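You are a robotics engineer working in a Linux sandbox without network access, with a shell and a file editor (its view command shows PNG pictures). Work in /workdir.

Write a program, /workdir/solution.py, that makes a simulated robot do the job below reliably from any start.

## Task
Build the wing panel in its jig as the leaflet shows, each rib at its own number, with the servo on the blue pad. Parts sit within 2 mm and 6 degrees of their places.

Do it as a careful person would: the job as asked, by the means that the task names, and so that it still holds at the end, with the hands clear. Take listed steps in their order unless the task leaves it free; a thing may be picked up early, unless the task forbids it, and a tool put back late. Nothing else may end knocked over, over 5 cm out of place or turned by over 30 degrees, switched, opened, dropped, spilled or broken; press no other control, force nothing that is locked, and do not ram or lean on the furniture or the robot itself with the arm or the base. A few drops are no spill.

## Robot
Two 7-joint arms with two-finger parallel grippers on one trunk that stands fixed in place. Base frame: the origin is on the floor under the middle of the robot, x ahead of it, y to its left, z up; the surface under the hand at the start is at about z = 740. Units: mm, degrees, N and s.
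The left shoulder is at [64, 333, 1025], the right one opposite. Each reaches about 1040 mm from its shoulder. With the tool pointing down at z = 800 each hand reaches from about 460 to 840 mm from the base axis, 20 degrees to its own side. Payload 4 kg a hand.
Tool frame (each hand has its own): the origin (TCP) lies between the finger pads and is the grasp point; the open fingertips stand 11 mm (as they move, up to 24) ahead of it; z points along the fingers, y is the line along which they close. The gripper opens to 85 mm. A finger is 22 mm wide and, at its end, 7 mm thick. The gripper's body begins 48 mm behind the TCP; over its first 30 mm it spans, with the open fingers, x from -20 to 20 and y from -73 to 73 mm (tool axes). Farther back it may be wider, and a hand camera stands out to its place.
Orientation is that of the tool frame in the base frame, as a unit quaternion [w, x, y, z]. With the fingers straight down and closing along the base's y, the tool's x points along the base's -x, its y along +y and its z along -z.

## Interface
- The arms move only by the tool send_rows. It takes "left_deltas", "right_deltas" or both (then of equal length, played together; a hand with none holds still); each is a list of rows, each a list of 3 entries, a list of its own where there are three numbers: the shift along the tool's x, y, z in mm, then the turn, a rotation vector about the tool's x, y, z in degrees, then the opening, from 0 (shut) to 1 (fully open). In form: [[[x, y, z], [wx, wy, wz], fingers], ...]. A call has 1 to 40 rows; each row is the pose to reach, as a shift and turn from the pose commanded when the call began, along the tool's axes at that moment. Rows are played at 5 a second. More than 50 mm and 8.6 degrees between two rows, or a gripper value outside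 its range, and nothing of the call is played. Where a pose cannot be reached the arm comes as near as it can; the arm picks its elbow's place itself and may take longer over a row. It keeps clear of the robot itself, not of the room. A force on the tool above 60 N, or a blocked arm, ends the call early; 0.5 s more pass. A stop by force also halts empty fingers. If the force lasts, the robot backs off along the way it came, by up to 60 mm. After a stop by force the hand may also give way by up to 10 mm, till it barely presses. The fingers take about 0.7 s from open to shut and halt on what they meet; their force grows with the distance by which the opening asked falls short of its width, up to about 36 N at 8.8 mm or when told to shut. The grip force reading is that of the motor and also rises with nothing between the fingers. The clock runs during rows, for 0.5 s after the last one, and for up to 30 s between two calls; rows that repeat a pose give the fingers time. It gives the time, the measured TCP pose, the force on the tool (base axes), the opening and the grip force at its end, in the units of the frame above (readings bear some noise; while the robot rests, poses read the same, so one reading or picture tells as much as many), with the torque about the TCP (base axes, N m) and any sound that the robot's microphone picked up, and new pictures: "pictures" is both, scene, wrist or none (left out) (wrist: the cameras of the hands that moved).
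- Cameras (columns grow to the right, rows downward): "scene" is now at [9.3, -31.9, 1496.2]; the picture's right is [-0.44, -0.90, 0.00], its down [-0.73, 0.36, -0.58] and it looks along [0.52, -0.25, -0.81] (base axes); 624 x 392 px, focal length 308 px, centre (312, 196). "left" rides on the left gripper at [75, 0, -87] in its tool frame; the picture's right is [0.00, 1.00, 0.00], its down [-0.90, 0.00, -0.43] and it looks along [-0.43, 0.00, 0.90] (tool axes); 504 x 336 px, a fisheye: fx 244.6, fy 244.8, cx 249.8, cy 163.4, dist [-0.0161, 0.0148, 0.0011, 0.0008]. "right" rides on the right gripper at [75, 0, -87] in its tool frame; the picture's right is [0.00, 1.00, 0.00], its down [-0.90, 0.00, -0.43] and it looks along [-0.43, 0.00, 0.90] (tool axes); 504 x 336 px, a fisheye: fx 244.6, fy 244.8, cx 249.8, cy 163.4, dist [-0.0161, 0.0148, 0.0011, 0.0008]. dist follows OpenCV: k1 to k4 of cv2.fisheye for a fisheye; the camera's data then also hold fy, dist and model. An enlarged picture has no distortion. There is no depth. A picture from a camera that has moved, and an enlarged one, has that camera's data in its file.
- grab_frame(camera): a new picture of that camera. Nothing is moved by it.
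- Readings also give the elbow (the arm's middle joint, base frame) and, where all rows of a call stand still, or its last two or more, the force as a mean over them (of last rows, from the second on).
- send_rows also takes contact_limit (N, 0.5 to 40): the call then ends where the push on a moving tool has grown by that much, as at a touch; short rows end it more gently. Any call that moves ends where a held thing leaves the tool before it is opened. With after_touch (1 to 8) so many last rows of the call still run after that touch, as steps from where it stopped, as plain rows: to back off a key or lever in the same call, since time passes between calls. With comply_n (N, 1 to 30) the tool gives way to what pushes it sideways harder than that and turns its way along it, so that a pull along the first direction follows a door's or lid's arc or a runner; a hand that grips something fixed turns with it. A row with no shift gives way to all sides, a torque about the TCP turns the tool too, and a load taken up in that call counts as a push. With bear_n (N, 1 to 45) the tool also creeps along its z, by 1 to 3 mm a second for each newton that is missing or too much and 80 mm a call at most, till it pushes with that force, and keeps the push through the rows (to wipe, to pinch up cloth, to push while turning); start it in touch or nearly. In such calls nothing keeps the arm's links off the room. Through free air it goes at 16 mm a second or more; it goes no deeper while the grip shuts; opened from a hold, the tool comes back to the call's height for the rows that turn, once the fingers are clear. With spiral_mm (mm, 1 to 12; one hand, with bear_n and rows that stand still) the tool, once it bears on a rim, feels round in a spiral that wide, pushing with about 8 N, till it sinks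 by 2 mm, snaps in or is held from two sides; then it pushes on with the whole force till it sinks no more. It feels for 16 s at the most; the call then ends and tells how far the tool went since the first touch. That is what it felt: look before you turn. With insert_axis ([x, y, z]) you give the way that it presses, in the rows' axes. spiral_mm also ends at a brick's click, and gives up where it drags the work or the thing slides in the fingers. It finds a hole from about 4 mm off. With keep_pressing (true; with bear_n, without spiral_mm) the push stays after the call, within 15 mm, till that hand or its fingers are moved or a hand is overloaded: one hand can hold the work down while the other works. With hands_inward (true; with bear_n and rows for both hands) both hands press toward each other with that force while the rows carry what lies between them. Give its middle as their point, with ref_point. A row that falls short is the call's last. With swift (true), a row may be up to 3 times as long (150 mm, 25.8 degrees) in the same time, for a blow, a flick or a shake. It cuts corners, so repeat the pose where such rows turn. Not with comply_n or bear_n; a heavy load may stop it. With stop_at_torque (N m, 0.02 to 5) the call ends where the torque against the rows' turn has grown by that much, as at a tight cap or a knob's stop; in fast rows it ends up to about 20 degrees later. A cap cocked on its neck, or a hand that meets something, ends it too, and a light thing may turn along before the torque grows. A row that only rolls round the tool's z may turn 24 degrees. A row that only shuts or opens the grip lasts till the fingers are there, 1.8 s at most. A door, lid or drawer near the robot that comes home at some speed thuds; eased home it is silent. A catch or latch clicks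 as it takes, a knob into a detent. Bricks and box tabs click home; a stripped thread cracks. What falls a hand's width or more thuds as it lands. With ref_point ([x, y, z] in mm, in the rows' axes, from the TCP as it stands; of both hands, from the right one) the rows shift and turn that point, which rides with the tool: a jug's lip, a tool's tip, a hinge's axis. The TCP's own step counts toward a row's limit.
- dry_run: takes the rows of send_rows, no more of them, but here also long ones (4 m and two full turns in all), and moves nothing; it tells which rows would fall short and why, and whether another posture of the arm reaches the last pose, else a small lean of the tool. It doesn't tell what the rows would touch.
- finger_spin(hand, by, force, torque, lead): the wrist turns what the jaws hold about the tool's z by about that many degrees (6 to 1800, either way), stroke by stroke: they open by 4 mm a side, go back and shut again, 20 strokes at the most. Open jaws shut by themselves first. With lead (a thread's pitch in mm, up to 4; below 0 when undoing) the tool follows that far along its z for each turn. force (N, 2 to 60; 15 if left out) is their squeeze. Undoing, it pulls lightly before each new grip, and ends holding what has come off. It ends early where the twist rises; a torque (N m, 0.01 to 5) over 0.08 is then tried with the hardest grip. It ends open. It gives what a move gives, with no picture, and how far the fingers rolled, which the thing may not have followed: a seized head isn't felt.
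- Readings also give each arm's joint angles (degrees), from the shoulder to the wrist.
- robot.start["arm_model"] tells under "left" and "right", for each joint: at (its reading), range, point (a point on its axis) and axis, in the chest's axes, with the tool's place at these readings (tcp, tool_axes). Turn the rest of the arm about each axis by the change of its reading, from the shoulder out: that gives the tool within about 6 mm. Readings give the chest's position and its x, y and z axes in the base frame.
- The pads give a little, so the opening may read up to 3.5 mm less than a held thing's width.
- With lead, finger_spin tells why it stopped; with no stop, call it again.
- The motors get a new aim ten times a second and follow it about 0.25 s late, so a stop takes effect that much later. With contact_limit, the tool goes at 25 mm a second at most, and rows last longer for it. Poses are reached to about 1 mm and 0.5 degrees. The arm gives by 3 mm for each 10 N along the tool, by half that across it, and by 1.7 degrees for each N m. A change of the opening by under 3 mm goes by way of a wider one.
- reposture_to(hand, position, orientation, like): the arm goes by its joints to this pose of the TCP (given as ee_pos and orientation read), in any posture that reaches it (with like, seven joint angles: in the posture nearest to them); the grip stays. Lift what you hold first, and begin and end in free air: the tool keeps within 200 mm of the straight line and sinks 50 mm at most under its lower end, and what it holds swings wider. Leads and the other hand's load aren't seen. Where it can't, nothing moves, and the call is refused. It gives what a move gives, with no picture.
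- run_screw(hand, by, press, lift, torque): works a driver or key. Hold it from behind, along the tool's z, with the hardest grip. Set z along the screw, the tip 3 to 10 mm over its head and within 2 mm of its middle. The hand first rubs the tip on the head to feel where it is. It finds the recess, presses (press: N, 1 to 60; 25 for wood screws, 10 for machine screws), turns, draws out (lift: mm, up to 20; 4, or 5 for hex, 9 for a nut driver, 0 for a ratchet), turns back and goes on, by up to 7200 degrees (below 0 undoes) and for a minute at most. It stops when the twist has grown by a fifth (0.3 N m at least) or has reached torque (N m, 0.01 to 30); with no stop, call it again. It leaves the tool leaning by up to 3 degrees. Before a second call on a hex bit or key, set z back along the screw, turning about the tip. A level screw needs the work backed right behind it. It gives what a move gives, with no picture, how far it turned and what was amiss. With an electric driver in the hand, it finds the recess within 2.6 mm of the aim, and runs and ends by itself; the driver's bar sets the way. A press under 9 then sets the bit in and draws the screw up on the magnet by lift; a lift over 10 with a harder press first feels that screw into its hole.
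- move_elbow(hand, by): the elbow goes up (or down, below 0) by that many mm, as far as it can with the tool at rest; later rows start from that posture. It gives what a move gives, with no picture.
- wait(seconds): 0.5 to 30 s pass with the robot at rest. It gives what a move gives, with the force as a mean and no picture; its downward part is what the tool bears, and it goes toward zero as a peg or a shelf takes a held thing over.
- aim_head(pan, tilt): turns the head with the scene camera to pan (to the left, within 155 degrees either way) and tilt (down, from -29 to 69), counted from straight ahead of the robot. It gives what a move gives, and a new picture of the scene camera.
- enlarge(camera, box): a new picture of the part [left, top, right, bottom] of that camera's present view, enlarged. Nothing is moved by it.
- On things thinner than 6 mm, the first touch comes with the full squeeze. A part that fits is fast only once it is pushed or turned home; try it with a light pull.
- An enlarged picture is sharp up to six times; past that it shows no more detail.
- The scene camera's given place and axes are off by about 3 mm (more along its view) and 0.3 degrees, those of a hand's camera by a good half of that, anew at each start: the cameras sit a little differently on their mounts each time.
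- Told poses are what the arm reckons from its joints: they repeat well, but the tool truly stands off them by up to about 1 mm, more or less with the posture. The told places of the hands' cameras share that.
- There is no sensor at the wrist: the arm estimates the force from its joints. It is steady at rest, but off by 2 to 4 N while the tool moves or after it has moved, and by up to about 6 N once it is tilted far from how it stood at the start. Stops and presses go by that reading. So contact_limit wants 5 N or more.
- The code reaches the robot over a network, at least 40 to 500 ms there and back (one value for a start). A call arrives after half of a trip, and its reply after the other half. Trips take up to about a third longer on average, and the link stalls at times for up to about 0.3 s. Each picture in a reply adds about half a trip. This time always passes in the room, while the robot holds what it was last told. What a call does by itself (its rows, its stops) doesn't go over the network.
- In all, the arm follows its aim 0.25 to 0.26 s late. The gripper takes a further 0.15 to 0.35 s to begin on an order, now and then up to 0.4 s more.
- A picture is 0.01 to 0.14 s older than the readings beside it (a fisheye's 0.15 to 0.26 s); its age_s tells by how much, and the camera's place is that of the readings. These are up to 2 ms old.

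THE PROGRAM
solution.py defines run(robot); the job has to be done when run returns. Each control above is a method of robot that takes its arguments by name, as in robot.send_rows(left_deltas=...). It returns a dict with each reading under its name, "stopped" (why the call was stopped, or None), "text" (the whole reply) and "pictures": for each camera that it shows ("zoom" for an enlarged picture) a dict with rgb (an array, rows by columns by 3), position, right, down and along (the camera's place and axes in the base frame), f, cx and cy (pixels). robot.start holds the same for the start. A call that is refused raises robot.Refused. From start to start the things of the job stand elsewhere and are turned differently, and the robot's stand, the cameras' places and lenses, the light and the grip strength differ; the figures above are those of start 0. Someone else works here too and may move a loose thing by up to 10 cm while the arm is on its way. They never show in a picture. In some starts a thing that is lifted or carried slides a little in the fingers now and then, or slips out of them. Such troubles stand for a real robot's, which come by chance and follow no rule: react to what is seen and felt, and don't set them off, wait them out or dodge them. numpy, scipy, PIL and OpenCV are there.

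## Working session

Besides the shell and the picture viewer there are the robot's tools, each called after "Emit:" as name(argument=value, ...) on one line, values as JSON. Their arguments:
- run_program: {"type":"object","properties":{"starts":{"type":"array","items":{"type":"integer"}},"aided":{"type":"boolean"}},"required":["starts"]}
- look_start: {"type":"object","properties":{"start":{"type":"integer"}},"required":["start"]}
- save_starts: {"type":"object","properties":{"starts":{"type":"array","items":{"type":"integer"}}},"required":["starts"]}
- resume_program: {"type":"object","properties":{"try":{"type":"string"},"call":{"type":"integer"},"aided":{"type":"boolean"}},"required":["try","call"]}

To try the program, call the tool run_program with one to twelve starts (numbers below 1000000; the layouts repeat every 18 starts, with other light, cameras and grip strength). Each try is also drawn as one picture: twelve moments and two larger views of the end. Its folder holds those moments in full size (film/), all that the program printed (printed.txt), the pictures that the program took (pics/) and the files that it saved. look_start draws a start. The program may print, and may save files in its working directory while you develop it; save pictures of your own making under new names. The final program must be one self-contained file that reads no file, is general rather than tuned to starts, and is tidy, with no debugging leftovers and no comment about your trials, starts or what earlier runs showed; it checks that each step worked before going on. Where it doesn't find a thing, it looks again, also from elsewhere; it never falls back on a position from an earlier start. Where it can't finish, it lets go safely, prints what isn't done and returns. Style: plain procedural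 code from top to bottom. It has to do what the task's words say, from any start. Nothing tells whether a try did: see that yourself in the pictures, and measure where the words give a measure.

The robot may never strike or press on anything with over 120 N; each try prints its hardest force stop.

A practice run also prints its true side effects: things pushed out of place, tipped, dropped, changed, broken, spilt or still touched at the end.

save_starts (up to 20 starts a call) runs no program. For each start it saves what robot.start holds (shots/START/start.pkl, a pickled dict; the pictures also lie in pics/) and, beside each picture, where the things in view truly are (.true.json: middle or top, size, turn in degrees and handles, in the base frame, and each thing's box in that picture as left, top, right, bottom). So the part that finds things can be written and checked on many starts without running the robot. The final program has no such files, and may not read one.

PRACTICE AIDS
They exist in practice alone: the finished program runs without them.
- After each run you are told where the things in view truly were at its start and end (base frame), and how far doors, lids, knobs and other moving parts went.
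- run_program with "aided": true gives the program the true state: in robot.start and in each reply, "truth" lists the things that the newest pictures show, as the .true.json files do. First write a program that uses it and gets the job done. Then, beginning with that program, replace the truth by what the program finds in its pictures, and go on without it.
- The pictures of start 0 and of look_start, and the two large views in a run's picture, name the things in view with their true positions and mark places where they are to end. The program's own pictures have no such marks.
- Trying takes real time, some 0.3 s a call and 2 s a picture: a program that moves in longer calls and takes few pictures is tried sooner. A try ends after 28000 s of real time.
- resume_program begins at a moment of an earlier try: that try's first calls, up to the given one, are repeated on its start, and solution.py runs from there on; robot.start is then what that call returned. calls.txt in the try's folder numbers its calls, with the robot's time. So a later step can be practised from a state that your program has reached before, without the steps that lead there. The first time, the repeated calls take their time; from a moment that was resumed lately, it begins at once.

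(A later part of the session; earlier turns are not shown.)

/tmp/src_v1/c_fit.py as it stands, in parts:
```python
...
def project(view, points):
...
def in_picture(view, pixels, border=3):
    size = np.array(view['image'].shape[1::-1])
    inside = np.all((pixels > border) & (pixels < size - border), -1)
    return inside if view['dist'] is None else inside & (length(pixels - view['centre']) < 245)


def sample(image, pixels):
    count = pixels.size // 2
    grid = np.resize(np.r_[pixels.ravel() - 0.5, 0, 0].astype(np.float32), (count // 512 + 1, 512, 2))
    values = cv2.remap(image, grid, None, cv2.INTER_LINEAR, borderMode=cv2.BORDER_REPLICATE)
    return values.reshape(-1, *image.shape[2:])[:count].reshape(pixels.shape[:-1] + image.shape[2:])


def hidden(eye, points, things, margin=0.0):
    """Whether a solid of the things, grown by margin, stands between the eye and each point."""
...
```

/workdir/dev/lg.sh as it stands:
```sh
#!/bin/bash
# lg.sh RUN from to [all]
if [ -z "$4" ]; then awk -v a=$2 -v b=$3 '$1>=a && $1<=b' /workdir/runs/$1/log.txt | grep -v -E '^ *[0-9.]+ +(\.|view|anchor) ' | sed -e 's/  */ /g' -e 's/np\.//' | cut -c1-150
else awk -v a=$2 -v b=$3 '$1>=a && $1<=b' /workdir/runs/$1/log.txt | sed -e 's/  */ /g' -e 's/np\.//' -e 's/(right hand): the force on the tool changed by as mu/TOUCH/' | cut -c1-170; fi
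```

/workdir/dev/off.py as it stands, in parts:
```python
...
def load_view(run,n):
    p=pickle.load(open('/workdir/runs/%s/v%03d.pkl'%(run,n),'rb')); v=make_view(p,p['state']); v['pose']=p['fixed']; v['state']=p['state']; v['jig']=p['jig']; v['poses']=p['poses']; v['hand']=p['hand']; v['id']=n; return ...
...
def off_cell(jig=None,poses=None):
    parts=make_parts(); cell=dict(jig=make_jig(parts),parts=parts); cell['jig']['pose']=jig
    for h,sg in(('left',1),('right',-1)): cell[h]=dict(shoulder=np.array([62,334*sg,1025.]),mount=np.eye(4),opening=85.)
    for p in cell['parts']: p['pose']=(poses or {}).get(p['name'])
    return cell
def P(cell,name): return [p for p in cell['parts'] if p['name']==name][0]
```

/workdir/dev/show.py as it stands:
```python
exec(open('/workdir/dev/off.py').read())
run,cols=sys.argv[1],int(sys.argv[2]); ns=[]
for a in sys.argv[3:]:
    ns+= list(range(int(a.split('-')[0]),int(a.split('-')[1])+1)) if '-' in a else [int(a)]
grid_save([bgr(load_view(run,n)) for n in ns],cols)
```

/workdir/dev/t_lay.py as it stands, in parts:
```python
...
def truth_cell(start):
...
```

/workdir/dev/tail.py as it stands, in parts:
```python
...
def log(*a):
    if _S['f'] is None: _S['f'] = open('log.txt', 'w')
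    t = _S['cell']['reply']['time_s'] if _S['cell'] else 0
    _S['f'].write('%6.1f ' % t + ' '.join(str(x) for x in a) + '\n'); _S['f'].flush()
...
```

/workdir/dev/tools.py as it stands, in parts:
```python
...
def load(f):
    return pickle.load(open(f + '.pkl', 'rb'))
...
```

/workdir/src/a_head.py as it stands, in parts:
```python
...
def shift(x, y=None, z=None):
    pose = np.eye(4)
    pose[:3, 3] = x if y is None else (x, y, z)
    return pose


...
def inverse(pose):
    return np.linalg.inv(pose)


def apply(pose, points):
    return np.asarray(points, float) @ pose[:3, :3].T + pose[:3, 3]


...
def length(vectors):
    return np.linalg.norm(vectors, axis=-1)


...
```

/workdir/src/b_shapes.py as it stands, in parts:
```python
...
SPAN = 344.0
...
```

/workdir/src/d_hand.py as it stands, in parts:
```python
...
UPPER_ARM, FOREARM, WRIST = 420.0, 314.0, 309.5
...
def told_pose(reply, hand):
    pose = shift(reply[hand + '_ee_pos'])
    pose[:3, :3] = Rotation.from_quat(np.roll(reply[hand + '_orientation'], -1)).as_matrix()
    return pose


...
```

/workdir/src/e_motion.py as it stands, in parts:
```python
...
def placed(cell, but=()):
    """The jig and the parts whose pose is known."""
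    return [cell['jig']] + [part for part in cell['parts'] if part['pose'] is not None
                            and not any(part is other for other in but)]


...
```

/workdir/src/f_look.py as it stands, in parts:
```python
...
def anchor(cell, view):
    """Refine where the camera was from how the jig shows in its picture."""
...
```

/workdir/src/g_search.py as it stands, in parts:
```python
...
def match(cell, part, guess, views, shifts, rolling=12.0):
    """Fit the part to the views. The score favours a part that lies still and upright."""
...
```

```bash
cd /workdir; python3 - <<'EOF'
exec(open('/workdir/dev/off.py').read())
import os
for run in ('015_start32','015_start29','015_start26','015_start22'):
  print('==',run); last=None
  fs=sorted(glob.glob('runs/%s/v*.pkl'%run))
  out=[]
  for f in fs[:150 if run!='015_start32' else 26]:
    s=pickle.load(open(f,'rb'))['state']; j=np.array(s['right_joint angles']); T=told_pose(s,'right')
    if last is None or np.abs(j-last)[:3].max()>45:
        out.append('%s j%s e%s w%s'%(f[-7:-4],np.round(j).astype(int),np.round(np.array(s['right_elbow'])-(62,-334,1025)).astype(int),np.round(T[:3,3]-WRIST*T[:3,2]-(62,-334,1025)).astype(int))); last=j
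  print('\n'.join(' '.join(o.split()) for o in out[:16]))
EOF
```

```text
== 015_start32
001 j[ 10 2 8 105 0 53 -1] e[ 12 1 420] w[313 14 329]
003 j[-24 27 -37 105 5 51 77] e[167 -77 377] w[402 25 195]
005 j[ 50 36 10 88 -17 51 -122] e[161 190 340] w[365 357 169]
007 j[-18 28 16 103 -10 51 -51] e[183 -60 372] w[ 379 -206 175]
008 j[ 41 42 46 118 21 34 -111] e[217 184 311] w[379 70 67]
010 j[-22 28 17 99 -18 61 -44] e[183 -75 370] w[ 377 -240 185]
015 j[-81 79 -31 38 -9 98 126] e[ 58 -403 86] w[ 206 -658 -24]
017 j[ -84 -11 -124 130 -4 36 143] e[-25 85 412] w[159 204 187]
018 j[-94 -50 -74 128 -57 83 -46] e[ 13 329 267] w[238 124 187]
025 j[-175 -70 -85 94 -69 91 175] e[393 47 138] w[ 389 -267 148]
== 015_start29
001 j[ 11 2 10 106 0 53 -1] e[ 11 1 420] w[311 14 328]
015 j[-75 62 -56 135 8 29 110] e[ 83 -354 205] w[ 230 -173 -7]
017 j[ -33 30 24 98 -25 52 -111] e[ 171 -116 364] w[ 299 -341 186]
020 j[-58 35 -37 95 36 57 97] e[ 117 -200 348] w[ 380 -257 185]
025 j[ -39 32 18 93 -22 53 -112] e[ 166 -142 357] w[ 299 -370 187]
028 j[-63 38 -41 91 38 59 99] e[ 108 -226 334] w[ 378 -288 186]
031 j[ 14 64 55 113 18 -8 -86] e[370 88 177] w[ 390 -148 -29]
033 j[-24 29 5 106 -3 45 -60] e[183 -83 367] w[ 379 -190 146]
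034 j[ 34 43 36 119 33 32 -124] e[241 159 306] w[378 65 39]
035 j[-40 35 -18 104 15 43 15] e[ 178 -157 344] w[ 390 -206 117]
036 j[ 14 28 11 120 -9 33 -86] e[191 46 371] w[360 44 106]
051 j[-38 36 -10 101 8 43 25] e[ 188 -153 341] w[ 388 -237 114]
052 j[ 17 32 16 111 -14 39 -82] e[215 65 355] w[411 44 109]
065 j[-29 32 -5 109 4 39 22] e[ 192 -110 355] w[ 380 -178 112]
091 j[-20 58 -52 101 6 26 75] e[ 326 -127 229] w[458 88 40]
093 j[ 38 46 -1 77 0 57 -38] e[241 187 291] w[442 358 120]
== 015_start26
001 j[ 2 2 0 105 1 53 -2] e[ 11 -1 420] w[311 15 328]
002 j[ 16 47 19 62 -2 73 -92] e[296 86 286] w[596 86 192]
003 j[-22 51 -34 61 14 74 85] e[ 296 -126 268] w[597 -77 192]
005 j[ 30 50 13 58 -21 69 -104] e[284 159 267] w[566 258 169]
007 j[-21 56 21 46 -17 80 -54] e[ 324 -129 231] w[ 578 -306 174]
009 j[-11 26 -40 110 33 46 117] e[174 -38 380] w[360 125 186]
010 j[ 14 27 16 101 -21 55 -77] e[186 46 374] w[437 26 186]
015 j[-61 65 -56 117 -2 24 101] e[ 176 -331 183] w[ 351 -161 -15]
017 j[ -23 51 31 59 -32 70 -128] e[ 299 -128 263] w[ 499 -357 185]
072 j[ 25 60 41 77 6 52 -95] e[334 151 206] w[578 46 38]
073 j[-24 54 -4 61 4 65 20] e[ 308 -137 246] w[ 578 -227 112]
088 j[ 16 61 42 77 5 45 -87] e[355 98 201] w[578 -49 35]
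089 j[-31 61 -3 47 3 72 28] e[ 310 -188 207] w[ 577 -323 111]
105 j[ 28 60 1 47 4 66 -28] e[324 168 209] w[589 310 116]
115 j[ -5 73 -46 48 4 58 79] e[397 -35 128] w[658 116 40]
== 015_start22
001 j[ 1 2 -1 105 1 53 -2] e[ 11 -1 420] w[311 15 328]
013 j[-68 64 -56 124 5 34 108] e[ 131 -346 192] w[ 299 -176 -12]
015 j[ 15 26 -26 117 25 49 33] e[173 44 380] w[299 208 143]
017 j[ -17 34 39 96 -35 56 -110] e[222 -72 348] w[ 347 -311 186]
020 j[-42 34 -20 90 25 56 101] e[ 169 -156 350] w[ 426 -230 185]
025 j[ -28 37 31 87 -31 58 -110] e[ 220 -123 334] w[ 347 -369 185]
028 j[-50 39 -26 83 29 59 105] e[ 163 -198 330] w[ 427 -289 185]
036 j[ 22 33 23 112 -20 40 -76] e[216 84 351] w[409 42 106]
047 j[-29 40 -1 92 1 48 28] e[ 229 -133 324] w[ 438 -237 112]
048 j[ 21 38 25 101 -21 46 -76] e[242 92 331] w[460 43 109]
064 j[-10 30 -24 119 21 35 62] e[204 -38 364] w[362 53 107]
075 j[-60 75 -34 35 4 102 131] e[ 192 -353 111] w[ 426 -548 34]
078 j[ -7 45 -21 87 20 51 60] e[290 -39 300] w[520 54 106]
101 j[ 48 62 23 38 -20 82 -124] e[254 277 192] w[508 456 145]
```

```bash
cd /workdir; L=$(grep -n 'SETBACK' runs/015_start35/log.txt | head -1 | cut -d: -f1); sed -n "$((L-9)),$((L+14))p" runs/015_start35/log.txt | sed -e 's/  */ /g' -e 's/(right hand): the force on the tool changed by as mu/TOUCH/' | cut -c1-190; bash dev/lg.sh 015_start35 1020 1150 | head -40
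```

```text
 844.1 . r 3 [ 106.2 -371.1 94.8] h-75 s0 res [-0.1 0. 0.1 -0. -0.2 0.1] F [0.0, -0.2, 0.0] gap 85.3 
 847.3 . r 13 [ 129.1 -385.7 94.8] h10 s0 res [-0.6 0.2 0.2 -0.1 -0. -0.1] F [-0.2, -0.5, 0.4] gap 16.5 
 848.7 . r 4 [ 129.2 -385.7 50.9] h10 s0 res [-0.1 0.1 -0.6 -0.1 -0. -0.1] F [-0.1, -2.0, -0.3] gap 16.5 
 848.7 view 215 right 
 850.3 . r 4 [ 129.2 -385.8 29.9] h10 s0 res [-0.1 0.2 0.4 -0.1 -0. -0.1] F [0.2, 0.0, 0.7] gap 16.5 
 854.2 . r 15 [ 129.2 -385.7 1.9] h10 s0 res [ 0. 0.3 4.1 -0.1 0.1 -0.1] F [-0.9, 1.6, 0.4] gap 16.8 row 15 TOUCH
 855.4 . r 3 [ 129.2 -385.5 4.8] h10 s0 res [ 0.1 -0.1 1.2 0. -0.1 0. ] F [-0.9, -0.1, 2.3] gap 16.8 
 857.2 . r 4 [ 129.2 -385.5 5.2] h10 s0 res [ 0.1 0.7 0.9 0.1 -0.1 0.5] F [0.1, 0.9, 3.1] gap 4.9 
 859.4 . r 8 [ 156.2 -381. 7.4] h10 s0 res [-9.2 -2.6 -1. -0.1 1.1 -0. ] F [-15.4, 1.3, 8.1] gap 4.9 h
 859.4 SETBACK in haul it did not get through
 859.4 SETBACK in put_aside there is no room to lay it down
 859.4 LAYDOWN right
 861.2 . r 10 [ 147.1 -383.6 -12.1] h10 s1 res [-0.1 0. 18.2 0. -0.2 -0. ] F [-1.5, -0.3, 4.1] gap 4.9 row 4 TOUCHc
 863.4 . r 4 [ 147. -383.7 6.1] h10 s1 res [-0.6 1.5 -0.1 0.2 0.1 0.1] F [-1.9, 1.9, 1.6] gap 14.8 
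 865.2 . r 6 [ 147.5 -383.2 51.1] h10 s1 res [ 0.9 -0.9 -0.8 -0.1 -0.2 -0. ] F [0.8, 0.0, -1.8] gap 14.8 
 865.2 INSPECT
 866.7 . r 4 [ 147.8 -383.5 94.8] h10 s1 res [ 0.4 -0.7 -0.1 -0. -0.1 -0. ] F [-0.8, -0.3, -0.1] gap 14.8 
 870.3 . r 13 [-36.3 -0.3 180. ] h0 s30 res [ 0.8 -0.2 -0.2 0.1 0.1 0. ] F [0.9, -3.0, -2.4] gap 85.3 
 870.3 view 216 right 
 872.8 . r 6 [-63.9 24.9 106.1] h-15 s40 res [ 0.6 0.2 -0. -0.2 0.2 -0.1] F [1.2, 0.1, -0.9] gap 85.3 
 872.8 view 217 right 
 877.1 . r 17 [ 30. -26.7 139. ] h-90 s10 res [ 0.7 -0.1 0.1 -0.2 0.2 0.1] F [0.0, 0.9, 1.4] gap 85.3 
 877.1 view 218 right 
 880.9 . r 15 [ 30.2 -0.1 141.4] h0 s0 res [ 0.4 -0.4 -0.4 0. -0.1 -0.2] F [1.0, -0.8, -1.1] gap 85.3 
1024.6 confirm rib 3 True 0.76/1.00 202 [37.5 75.8 20.1] y-0.7 p-0.0 r1 S
1024.6 grasp rib 3 ('cost 0.2 open 15.3 w 3.0', False, array([-11., -0., -1.]), 'h-1 s0')
1049.4 PUTASIDE rib 3 [102. 265. 0.5] y0.0 p-0.0 r-0
1049.4 ===== dark comb
1055.7 confirm dark comb True 0.79/0.93 348 [ 1.9 0.1 18.5] y-89.6 p0.5 r-0 
1063.2 confirm rib 4 True 0.74/1.00 189 [34.7 37.9 20. ] y-0.4 p-0.1 r-0 S
1063.2 grasp rib 4 ('cost 1.6 open 15.1 w 3.0', False, array([37. , -0. , -6.1]), 'h-1 s0')
1090.6 PUTASIDE rib 4 [-100. -4. -7.5] y-90.0 p0.0 r-0
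1090.6 ===== dark comb
1098.6 confirm dark comb True 0.78/0.95 357 [ 1.5 0.1 18.4] y-89.5 p0.5 r-0 
1105.9 confirm rib 5 True 0.74/1.00 175 [31.5 0.3 20.4] y-0.5 p0.2 r-0 S
1105.9 grasp rib 5 ('cost 1.6 open 15.1 w 3.0', False, array([40. , -0. , -6.4]), 'h-1 s0')
1131.8 PUTASIDE rib 5 [ 40. -220. -7.5] y0.0 p-0.0 r-0
1131.8 ===== dark comb
1138.3 confirm dark comb True 0.81/0.97 378 [ 1.4 0.3 17.9] y-89.6 p0.4 r-0 
1145.8 confirm rib 6 True 0.62/0.99 188 [ 29.7 -38.1 20.5] y-0.9 p-0.1 r1 
1145.8 grasp rib 6 ('cost 0.1 open 15.2 w 3.0', False, array([-2., -0., -1.]), 'h-1 s0')
```

```bash
cd /workdir; bash dev/lg.sh 015_start35 865 960 | head -24; python3 dev/show.py 015_start35 3 213 215 216
```

```text
 865.2 INSPECT
 884.7 confirm dark comb True 0.75/0.97 555 [ 1.6 -0.1 17. ] y-89.6 p0.0 r0 
 884.7 confirm red comb True 0.76/0.99 581 [53.5 0.4 14.4] y-89.6 p-0.0 r1 S
 884.7 confirm leading edge True 0.63/0.93 524 [-45.1 -0.1 16. ] y90.4 p-0.3 r3 
 884.7 confirm trailing edge True 0.61/0.98 629 [115.5 -0.1 12. ] y81.5 p0.0 r-1 
 884.7 confirm rib 1 True 0.82/0.99 316 [ 43.6 151.7 20.9] y0.1 p-0.5 r1 S
 884.7 confirm rib 2 True 0.84/0.94 388 [ 40.8 114.1 20.8] y0.1 p-0.2 r1 S
 884.7 confirm rib 3 True 0.75/1.00 400 [37.9 76.3 20.4] y-0.0 p-0.3 r2 S
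 884.7 confirm rib 4 True 0.74/0.93 381 [35. 38.4 20.1] y0.1 p-0.3 r1 S
 884.7 confirm rib 5 True 0.75/0.91 351 [32.4 0. 20.3] y0.2 p-0.2 r0 S
 884.7 confirm rib 6 True 0.72/0.99 360 [ 29.3 -37.5 20.5] y0.0 p-0.2 r1 S
 884.7 confirm rib 7 True 0.71/0.99 350 [ 26.6 -75.5 20.6] y0.4 p-0.2 r-2 
 884.7 confirm rib 8 True 0.80/0.96 326 [ 24.3 -113.4 21. ] y0.1 p-0.2 r-0 
 884.7 confirm rib 9 True 0.76/0.94 243 [ 21.4 -151.6 20.6] y0.1 p-0.3 r-1 
 884.7 confirm servo True 0.81/1.00 142 [27. 18.2 19.1] y91.0 p0.3 r-1 S
 884.7 INSPECTED unseated ['dark comb', 'leading edge', 'trailing edge'] lost ['carbon spar']
 884.7 SEARCH carbon spar [ 127.9 -386.9 -14.6] y-170.4 p1.1 r-0
 907.3 confirm rear stringer True 0.67/0.86 619 [ 19.9 -421.7 -1.1] y0.6 p0.5 r9 
 926.7 identify [ 127.3 -386.9 -15.5] y9.7 p-0.0 r-0 -> carbon spar 0.79 0.79/0.85 [ 126.6 -386.9 -15.5] y9.7 p-0.0 r90
 926.7 SEARCHED carbon spar True [ 126.6 -386.9 -15.5] y9.7 p-0.0 r90
 926.7 ===== dark comb
 941.8 confirm dark comb True 0.79/0.94 314 [ 2. 0.1 18. ] y-89.5 p0.4 r-0 
 949.2 confirm rib 1 True 0.76/1.00 216 [ 43.4 152.2 20.5] y-0.0 p0.0 r1 S
 949.2 grasp rib 1 ('cost 0.2 open 15.2 w 3.0', False, array([-17., -0., -1.]), 'h-0 s0')
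```

View /workdir/v/m.png

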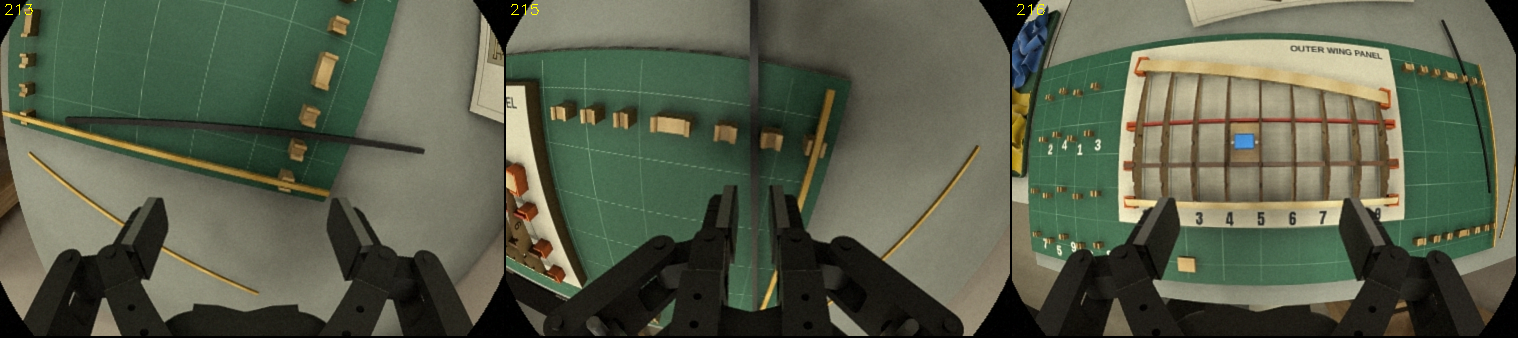

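```bash
cd /workdir; for r in 015_start28 015_start25; do grep -E 'stringer|carbon' runs/$r/log.txt | grep -E 'identify|SEARCHED' | sed -e 's/  */ /g'; awk '/===== carbon/{f=1} /INSPECT$/{if(f)exit} f' runs/$r/log.txt | grep -v -E '^ *[0-9.]+ +(\.|anchor) ' | sed -e 's/  */ /g' -e 's/np\.//' | awk '{ if ($2=="view") v=$3; else print $0, "v" v}' | cut -c1-130 | grep -v -E 'INSTALLED|LOWER'; tail -30 runs/$r/log.txt | grep -E 'confirm (carbon|front|rear)'| sed -e 's/  */ /g'; done
```

```text
 138.2 identify [ 19.1 -391.5 -2.2] y-180.0 p-0.2 r-10 -> rear stringer 0.68 0.74/0.80 [ 12.3 -392.6 -2.6] y-179.8 p0.1 r-30
 162.0 identify [ 58.7 -443. -16.3] y164.5 p2.9 r-0 -> front stringer 0.71 0.71/0.83 [ 59.1 -443. -16.3] y164.4 p2.9 r-0
 162.0 SEARCHED front stringer True [ 59.1 -443. -16.3] y164.4 p2.9 r-0
 812.9 ===== carbon spar v
 826.9 confirm carbon spar True 0.79/0.99 348 [ 19.7 -364. -3.5] y0.1 p-0.0 r-0  v210
 826.9 grasp carbon spar ('cost 0.8 open 17.0 w 5.0', False, array([19. , -0. , -3.6]), 'h-0 s0') v210
 850.0 held 0.80 126 err [ 0.03 0.1 18.07 0.12 0.01 -0.31] tip [18.6 0.6 -3.4] chg 1.0 v214
 852.0 held 0.80 125 err [-0.6 -0.56 9.63 0.17 -0.11 0.29] tip [18.5 0.5 -3.4] chg 0.6 v216
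 855.2 held 0.83 114 err [ 0.15 0.4 -0.13 0.04 -0.16 0.23] tip [18.4 0.6 -3.4] chg 0.5 v218
 858.9 confirm carbon spar True 0.80/0.33 278 [ 0.2 0.5 28.4] y90.0 p0.0 r-1 S v220
 858.9 SEAT carbon spar True [ 0.19 0.54 -0.06 -0. -1.09 -0.03] True v220
 858.9 ===== front stringer v220
 876.8 confirm front stringer True 0.82/0.99 360 [ 57.4 -444.3 -16.5] y164.7 p2.8 r-0  v222
 876.8 grasp front stringer ('cost 0.8 open 16.0 w 4.0', True, array([19.1, -0. , -1.9]), 'h-15 s3') v222
 902.9 held 0.51 151 err [-0.72 -0.21 19.6 1.88 0.16 -0.15] tip [18.9 -0.3 -3.5] chg 8.1 v226
 905.0 held 0.78 148 err [-0.57 1.15 9.04 1.47 0.11 -0.25] tip [19.9 0.3 -2.8] chg 4.7 v228
 906.6 held 0.80 144 err [ 0.47 0.31 8.95 0.34 -0.21 -0.07] tip [20.4 0.3 -2.5] chg 1.6 v230
 908.3 held 0.82 144 err [0.48 0.69 8.45 0.16 0.1 0.12] tip [20.8 0. -2.2] chg 1.1 v232
 910.4 held 0.85 134 err [-1.03 0.02 0.68 0.23 0.1 -0.19] tip [20.9 -0. -1.9] chg 0.9 v234
 914.0 confirm front stringer True 0.84/0.96 267 [-21.9 0.1 26.2] y-90.0 p0.0 r5 S v236
 914.0 SEAT front stringer True [ 0.86 0.06 0.16 -0.01 -4.63 0.02] True v236
 914.0 ===== rear stringer v236
 927.8 confirm rear stringer True 0.87/0.97 348 [ 10.3 -392.8 -4. ] y-180.0 p-0.0 r0  v238
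 927.8 grasp rear stringer ('cost 0.9 open 16.0 w 4.0', False, array([-19. , 0. , -3.1]), 'h-0 s0') v238
 949.0 held 0.72 167 err [ 1. -1.69 18. 0.2 -0.06 -0.41] tip [-20.5 -0.1 -2.9] chg 1.6 v242
 950.9 held 0.72 149 err [ 0.7 0.23 9.12 0.21 -0.16 -0.38] tip [-20.7 -0.2 -2.9] chg 0.3 v244
 954.1 held 0.75 121 err [ 0.69 0.15 0.35 0.15 -0.29 0.1 ] tip [-20.4 -0.1 -3.4] chg 0.8 v246
 957.7 confirm rear stringer True 0.76/0.90 258 [24.8 0.6 28.5] y-90.0 p0.0 r7 S v248
 957.7 SEAT rear stringer True [ 0.81 0.55 0.45 -0.02 -7.44 0.03] True v248
1227.8 confirm carbon spar True 0.71/0.46 625 [-0.4 0.8 28.7] y90.0 p0.1 r8 S
1227.8 confirm front stringer True 0.81/0.57 613 [-23.1 0.8 27. ] y-90.1 p0.1 r-7 S
1227.8 confirm rear stringer True 0.77/0.72 627 [23.9 -0.1 29.3] y-90.1 p0.0 r6 S
1181.5 ===== carbon spar v
1196.0 confirm carbon spar True 0.88/0.98 348 [ 19.1 -363.7 -3.5] y0.0 p-0.0 r-0  v285
1196.0 grasp carbon spar ('cost 0.9 open 17.0 w 5.0', False, array([19. , -0. , -3.6]), 'h0 s0') v285
1219.4 held 0.88 129 err [-0.42 2.47 15.09 0.29 -0.04 0. ] tip [16.5 -0.2 -2.9] chg 3.2 v289
1221.4 held 0.81 128 err [-0.59 -1.13 7.25 -0.03 0.16 0.09] tip [18. -0.1 -2.9] chg 1.6 v291
1223.1 held 0.85 125 err [-0. -1.03 7.11 -0.04 0.14 0.07] tip [18.8 -0.3 -2.6] chg 0.9 v293
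1224.8 held 0.88 126 err [ 0.4 -0.31 8.19 -0.05 0.12 -0. ] tip [19. -0.3 -2.6] chg 0.3 v295
1228.2 held 0.90 112 err [ 0.33 0.38 -0.08 -0.09 0.03 0.08] tip [18.7 -0.3 -3. ] chg 0.7 v297
1231.9 confirm carbon spar True 0.84/0.41 266 [-0.1 0.7 28.2] y90.1 p-0.1 r-1 S v299
1231.9 SEAT carbon spar True [-0.14 0.67 -0.3 -0.05 -0.98 0.09] True v299
1231.9 ===== front stringer v299
1246.3 confirm front stringer True 0.80/0.85 348 [ 19.3 -392.8 -4. ] y0.1 p0.0 r-0  v301
1246.3 grasp front stringer ('cost 0.9 open 16.0 w 4.0', False, array([19. , -0. , -3.1]), 'h0 s0') v301
1269.9 held 0.92 125 err [-0.25 0.1 19.84 0.08 0.06 0.04] tip [18.7 -0.3 -2.7] chg 0.6 v305
1272.0 held 0.91 123 err [-0.07 0.1 9.05 0.08 0.03 0.05] tip [18.8 -0.2 -3. ] chg 0.3 v307
1274.1 held 0.91 111 err [-0.8 -0.32 1.15 -0.06 0.08 -0.11] tip [19. -0.2 -3.1] chg 0.4 v309
1277.2 held 0.90 123 err [ 0.33 0.15 8.17 0.01 -0.02 0.01] tip [18.9 -0.3 -2.8] chg 0.4 v311
1279.2 held 0.91 114 err [-0.57 -0.06 1.15 -0.13 0.01 -0.22] tip [18.8 -0.4 -2.9] chg 0.3 v313
1282.3 held 0.89 123 err [ 0.56 0.25 8.28 -0.01 -0.09 -0.01] tip [18.9 -0.3 -3. ] chg 0.3 v315
1284.3 held 0.92 111 err [-0.77 0.13 1.41 -0.15 0.11 -0.14] tip [18.8 -0.3 -3. ] chg 0.2 v317
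1287.4 held 0.91 123 err [ 0.27 -0.68 8.44 -0.12 0.09 -0.08] tip [18.7 -0.6 -2.9] chg 0.5 v319
1289.5 held 0.91 110 err [ 0.42 -0.53 -0.27 -0.12 0.03 -0.09] tip [18.8 -0.5 -3.3] chg 0.4 v321
1293.1 confirm front stringer True 0.92/0.87 268 [-22. -0.5 25.6] y90.1 p-0.0 r-1 S v323
1293.1 SEAT front stringer True [ 0.83 -0.48 -0.41 -0.03 -0.78 0.06] True v323
1293.1 ===== rear stringer v323
1307.2 confirm rear stringer True 0.85/0.93 346 [ 19.2 -422. -4. ] y0.1 p-0.0 r-0  v325
1307.2 grasp rear stringer ('cost 0.9 open 16.0 w 4.0', False, array([19. , -0. , -3.1]), 'h0 s0') v325
1330.9 held 0.88 152 err [-0.52 -0.89 18.4 -0.07 0.05 0.06] tip [19.5 -0.4 -3.1] chg 1.0 v329
1332.8 held 0.90 146 err [-0.96 0.04 9.24 -0.06 0.01 0.07] tip [19.2 -0.6 -3.2] chg 0.4 v331
1335.9 held 0.90 116 err [ 0.79 0.29 -0.08 -0.16 -0.11 -0.02] tip [19.3 -0.5 -3.1] chg 0.4 v333
1340.0 confirm rear stringer True 0.89/0.88 253 [24.8 0.5 27.9] y90.1 p-0.0 r-3 S v335
1340.0 SEAT rear stringer True [ 0.77 0.52 -0.15 -0.01 -3.4 0.1 ] True v335
1363.0 confirm carbon spar True 0.77/0.63 615 [ 0.6 1.1 28.8] y90.0 p0.1 r4 S
1363.0 confirm front stringer True 0.83/0.80 613 [-22.2 -0. 26.5] y90.1 p-0.1 r-1 S
1363.0 confirm rear stringer True 0.84/0.80 615 [24.6 0.7 28.3] y90.1 p0.0 r-4 S
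```

```bash
cd /workdir; cat > dev/t_end.py <<'EOF'
import sys; args=sys.argv[1:]; __name__='x'
exec(open('/workdir/dev/t_lay.py').read())
def end_shift(cell, part, pose, views, dbg=None):
    steps = np.arange(-60, 25.1, 0.25)
    shifts = steps[steps >= -25]
    score = -(shifts / 10) ** 2
    for view in views:
        eye = view['pose'][:3, 3]
        for end in (-1, 1):
            sight = np.abs(apply(inverse(pose), eye) - (end * SPAN / 2, 0, 0)) + 1e-6
            overhang = sight[0] * np.min(part['size'][1:] / 2 / sight[1:])
            points = apply(pose, np.outer(end * (SPAN / 2 + overhang + steps), (1, 0, 0)))
            pixels = project(view, points)
            shown = in_picture(view, pixels) & ~hidden(eye, points, placed(cell, [part]) + view['hands'], 0.5)
            if np.sum(shown & (steps < -20)) > 30 and sight[0] < 0.85*length(sight):
                red, green, blue = np.log(sample(view['image'], pixels) + 15).T
                tone = np.c_[red - green, blue - green, 0.35 * green]
                unlike = np.sum((tone - np.median(tone[shown & (steps < -20)], 0)) ** 2, 1)
                gains = np.cumsum(shown * (0.5 - unlike / (unlike + 0.15 ** 2)))[steps >= -25]
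                w=min(3, length(pixels[240] - pixels[244]))
                score += 0.25 * w * gains[::end]
                if dbg is not None: dbg.append('%d%s:%.1f'%(view['id'],'+-'[end<0],shifts[np.argmax(gains[::end])]))
    weights = np.exp(3 * (score - score.max()))
    return weights @ shifts / weights.sum()
import re
for run in args:
    lines=open('/workdir/runs/%s/log.txt'%run).read().split('\n')
    start=int(run.split('start')[1]); tc,out=truth_cell(start%18)
    vs=[]; print('==',run); seen=set()
    for l in lines:
        w=l.split()
        if len(w)<2: continue
        if w[1]=='view': vs.append(int(w[2]))
        if w[1]=='grasp':
            name=' '.join(w[2:4])
            if name in seen or name.startswith('rib') or name.startswith('servo'): continue
            seen.add(name)
            v=[load_view(run,n) for n in vs[-2:]]
            cell=off_cell(v[0]['jig'],v[0]['poses']); p=P(cell,name); v=[anchor(cell,x) for x in v]
            f=match(cell,p,p['pose'],v,(2,2,2),3.0); pose=f['pose']
            T=min((q['pose'] for q in tc['parts']),key=lambda T:length(T[:3,3]-pose[:3,3]))
            err=lambda pose:(pose[:3,3]-T[:3,3])@pose[:3,0]
            dbg=[]
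            r=[err(pose@shift(d,0,0)@shift(end_shift(cell,p,pose@shift(d,0,0),v,dbg if d==0 else None),0,0)) for d in (0,-10,10)]
            print('  loose',name,'fit %.1f'%err(pose),'ends',np.round(r,1),*dbg)
        if w[1]=='SEAT' and w[2] in('carbon','front','rear') and 'True' in w[2:5]:
            name=' '.join(w[2:4])
            v=[load_view(run,n) for n in vs[-2:]]
            cell=off_cell(v[0]['jig'],v[0]['poses']); p=P(cell,name); v=[anchor(cell,x) for x in v]
            pose=match(cell,p,p['pose'],v,(1,1,1),3.0)['pose']; dbg=[]
            Y=lambda pose:apply(inverse(cell['jig']['pose']),pose[:3,3])[1]
            r=[Y(pose@shift(d,0,0)@shift(end_shift(cell,p,pose@shift(d,0,0),v,dbg if d==0 else None),0,0)) for d in (0,-8,8)]
            print('  seat',name,'fit %.1f'%Y(pose),'ends',np.round(r,1),*dbg)
    v=[load_view(run,n) for n in vs[-4:]]
    cell=off_cell(v[0]['jig'],v[0]['poses']); v=[anchor(cell,x) for x in v]
    for p in cell['parts']:
        if p['size'][0]==SPAN and p['pose'] is not None:
            pose=match(cell,p,p['pose'],v,(1.2,1.2,1.2),3.0)['pose']; dbg=[]
            Y=lambda pose:apply(inverse(cell['jig']['pose']),pose[:3,3])[1]
            r=[Y(pose@shift(d,0,0)@shift(end_shift(cell,p,pose@shift(d,0,0),v,dbg if d==0 else None),0,0)) for d in (0,-8,8)]
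            print('  final',p['name'],'fit %.1f'%Y(pose),'ends',np.round(r,1))
EOF
(timeout 570 python3 dev/t_end.py 015_start28 015_start22 > /tmp/a.txt 2>&1 &  timeout 570 python3 dev/t_end.py 015_start25 015_start19 > /tmp/b.txt 2>&1; wait); cat /tmp/a.txt /tmp/b.txt
```

```text
== 015_start28
  loose dark comb fit -0.3 ends [-0.5 -2.2  1.2] 29-:4.0 29+:-4.8 30-:3.8 30+:-3.5
  loose red comb fit -0.5 ends [-0.6 -3.8  2.7] 41-:5.5 41+:-6.0 42-:6.8 42+:-6.2
  loose leading edge fit -0.9 ends [-3.2 -3.5 -2.9] 53-:-6.2 53+:-1.5 54-:-2.0 54+:-3.2
  loose trailing edge fit -1.2 ends [-1.1 -1.9 -0.4] 67-:0.0 67+:0.5 68-:1.2 68+:-0.5
  loose carbon spar fit -0.9 ends [-0.6 -1.1  0. ] 209-:1.5 209+:-0.5 210-:2.0 210+:-0.5
  seat carbon spar fit 0.5 ends [-1.1 -1.7 -0.4] 219+:-25.0 220+:-1.8
  loose front stringer fit 2.1 ends [ 0.6 -0.4  2.4] 221-:-0.2 221+:-4.0 222-:0.0 222+:-3.5
  seat front stringer fit 0.1 ends [-0.9 -0.3 -1.6] 235+:-3.2 236-:2.2
  loose rear stringer fit 10.4 ends [ 0.6 -0.4  1.5] 237-:-8.5 237+:-13.0 238-:-7.5 238+:-12.8
  seat rear stringer fit 0.7 ends [ 7.4 11.1 -5.1] 247-:-25.0 248-:-10.5
  seat rear stringer fit -1.8 ends [10.  11.2 -0.5] 274+:-16.2 275-:-13.0
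  seat rear stringer fit -0.5 ends [12.6 14.   4.8] 296+:-25.0 297-:-15.2
  seat rear stringer fit -0.4 ends [-10.7 -12.2  -8.3] 315-:-25.0 316+:-20.2
  seat rear stringer fit 0.1 ends [13.6 14.4  8.8] 332+:-17.8 333-:-14.0
  final dark comb fit -0.1 ends [-0.3  2.9 -4.7]
  final red comb fit 0.3 ends [ 0.   2.2 -2.1]
  final leading edge fit 0.2 ends [-0.5 -2.2  0.9]
  final trailing edge fit 0.2 ends [3.5 1.  3.7]
  final carbon spar fit 0.8 ends [1.4 0.8 1.9]
  final front stringer fit 0.8 ends [1.1 1.5 0.8]
  final rear stringer fit -0.1 ends [15.  15.8 14.1]
== 015_start22
  loose dark comb fit -0.7 ends [-1.1 -1.9 -0.4] 33-:2.5 33+:-3.0 34-:-25.0 34+:-2.5
  loose red comb fit -0.4 ends [-0.5 -2.7  1.5] 45-:4.0 45+:-6.0 46-:3.8 46+:-3.8
  loose leading edge fit -0.7 ends [-1.  -1.6 -0.6] 61-:-0.2 61+:-0.5 62-:1.8 62+:-1.8
  loose trailing edge fit -0.2 ends [-0.6 -1.4  0.2] 75-:0.8 75+:-1.5 76-:1.0 76+:-1.2
  loose carbon spar fit 1.1 ends [1.1 0.5 1.6] 209-:0.8 209+:-2.5 210-:1.8 210+:-0.8
  seat carbon spar fit -2.7 ends [-4.2 -3.5 -5. ] 222-:-25.0 223-:1.5
  seat carbon spar fit -3.4 ends [-5.  -4.2 -5.9] 236-:-25.0 237-:2.2
  seat carbon spar fit -0.0 ends [-1.4 -2.2 -0.7] 248-:-25.0 249+:-1.2
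  loose front stringer fit -0.6 ends [-1.  -1.4 -0.2] 250-:0.8 250+:-2.2 251-:1.5 251+:-1.8
  seat front stringer fit -0.4 ends [-1.2 -1.7 -0.8] 260+:-25.0 261+:-0.8
  loose rear stringer fit 0.2 ends [-0.7 -1.1 -0.2] 262-:0.2 262+:-2.8 263-:0.8 263+:-2.2
  seat rear stringer fit -0.3 ends [-1.  -0.1 -2. ] 272+:-25.0 273-:0.5
  seat rear stringer fit 0.3 ends [-0.4  0.3 -1.2] 300-:-25.0 301-:0.8
  final dark comb fit -0.0 ends [-0.4  1.1 -3.6]
  final red comb fit 0.3 ends [ 0.   0.6 -0.8]
  final leading edge fit -0.4 ends [-0.3 -1.8  1. ]
  final trailing edge fit -0.0 ends [ 1.2 -1.2  2.4]
  final carbon spar fit 0.4 ends [0.8 0.3 1.3]
  final front stringer fit 0.5 ends [ 0.3 -0.1  0.8]
  final rear stringer fit 0.4 ends [0.7 1.2 0.3]
== 015_start25
  loose dark comb fit 0.7 ends [-0.1 -1.2  0.7] 25-:0.5 25+:-2.0 26-:-25.0 26+:-2.5
  loose red comb fit 0.4 ends [ 0.1 -1.4  1.8] 37-:3.2 37+:-3.8 38-:3.0 38+:-3.8
  loose leading edge fit 0.4 ends [-1.2 -1.8 -0.5] 49-:-5.5 49+:1.0 50-:-3.8 50+:-1.5
  loose trailing edge fit -0.6 ends [-0.9 -1.4 -0.3] 69-:-0.5 69+:-0.5 70-:-0.2 70+:-0.8
  loose carbon spar fit 0.1 ends [-0.4 -0.5 -0.2] 284-:-25.0 284+:-0.5 285-:0.8 285+:-0.8
  seat carbon spar fit 0.7 ends [-0.6 -1.3  0.1] 298+:-25.0 299+:-1.0
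  loose front stringer fit 0.5 ends [-0.6 -0.9  0.1] 300-:-0.5 300+:-2.0 301-:0.0 301+:-2.0
  seat front stringer fit -0.5 ends [-1.7 -2.6 -1.2] 322+:-25.0 323+:-0.8
  loose rear stringer fit 0.3 ends [-0.4 -1.2 -0.2] 324-:-0.5 324+:-1.0 325-:0.0 325+:-1.2
  seat rear stringer fit 0.5 ends [-0.5 -1.7  0.4] 334+:-25.0 335+:-0.8
  final dark comb fit 0.2 ends [ 0.3  2.4 -0.9]
  final red comb fit 0.4 ends [ 0.3  1.7 -1.9]
  final leading edge fit -0.2 ends [-1.1 -2.1  0.5]
  final trailing edge fit 0.0 ends [ 2.4 -0.2  3.3]
  final carbon spar fit 1.1 ends [1.5 0.3 2.5]
  final front stringer fit -0.0 ends [ 0.2 -0.   0.5]
  final rear stringer fit 0.7 ends [0.9 0.7 1. ]
== 015_start19
  loose dark comb fit -1.1 ends [-1.3 -2.7  0.2] 41-:4.5 41+:-5.2 42-:2.8 42+:-2.5
  loose red comb fit -0.5 ends [-0.6 -3.7  2.5] 61-:5.5 61+:-6.8 62-:6.0 62+:-6.0
  loose leading edge fit -1.1 ends [-1.4 -2.  -0.8] 73-:-0.5 73+:0.0 74-:1.2 74+:-2.0
  loose trailing edge fit -1.5 ends [-1.6 -2.1 -0.7] 85-:-0.2 85+:0.0 86-:1.0 86+:-0.2
  loose carbon spar fit 0.2 ends [1.5 0.8 2. ] 221-:2.5 221+:-1.0 222-:2.8 222+:0.0
  seat carbon spar fit 0.0 ends [-1.  -0.4 -1.7] 239-:-25.0 240-:1.0
  loose front stringer fit -0.1 ends [-1.  -1.7 -0.1] 241-:1.0 241+:-2.5 242-:1.2 242+:-3.2
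  seat front stringer fit -0.4 ends [-2.  -1.4 -2.3] 251-:-25.0 252-:2.2
  loose rear stringer fit -0.2 ends [-0.5 -1.5  0.2] 253-:1.5 253+:-1.8 254-:1.8 254+:-2.0
  seat rear stringer fit 0.1 ends [-1.1 -0.2 -1.9] 263+:-25.0 264-:2.0
  final dark comb fit -0.0 ends [ 0.1  1.5 -2.1]
  final red comb fit -0.4 ends [-0.2  0.6 -1. ]
  final leading edge fit 0.3 ends [ 0.3 -1.2  1.3]
  final trailing edge fit 0.1 ends [ 2.  -0.1  2.6]
  final carbon spar fit 0.4 ends [1.  1.8 0.2]
  final front stringer fit -0.0 ends [ 0.4  0.7 -0. ]
  final rear stringer fit 0.4 ends [ 0.5  1.2 -0.2]
```

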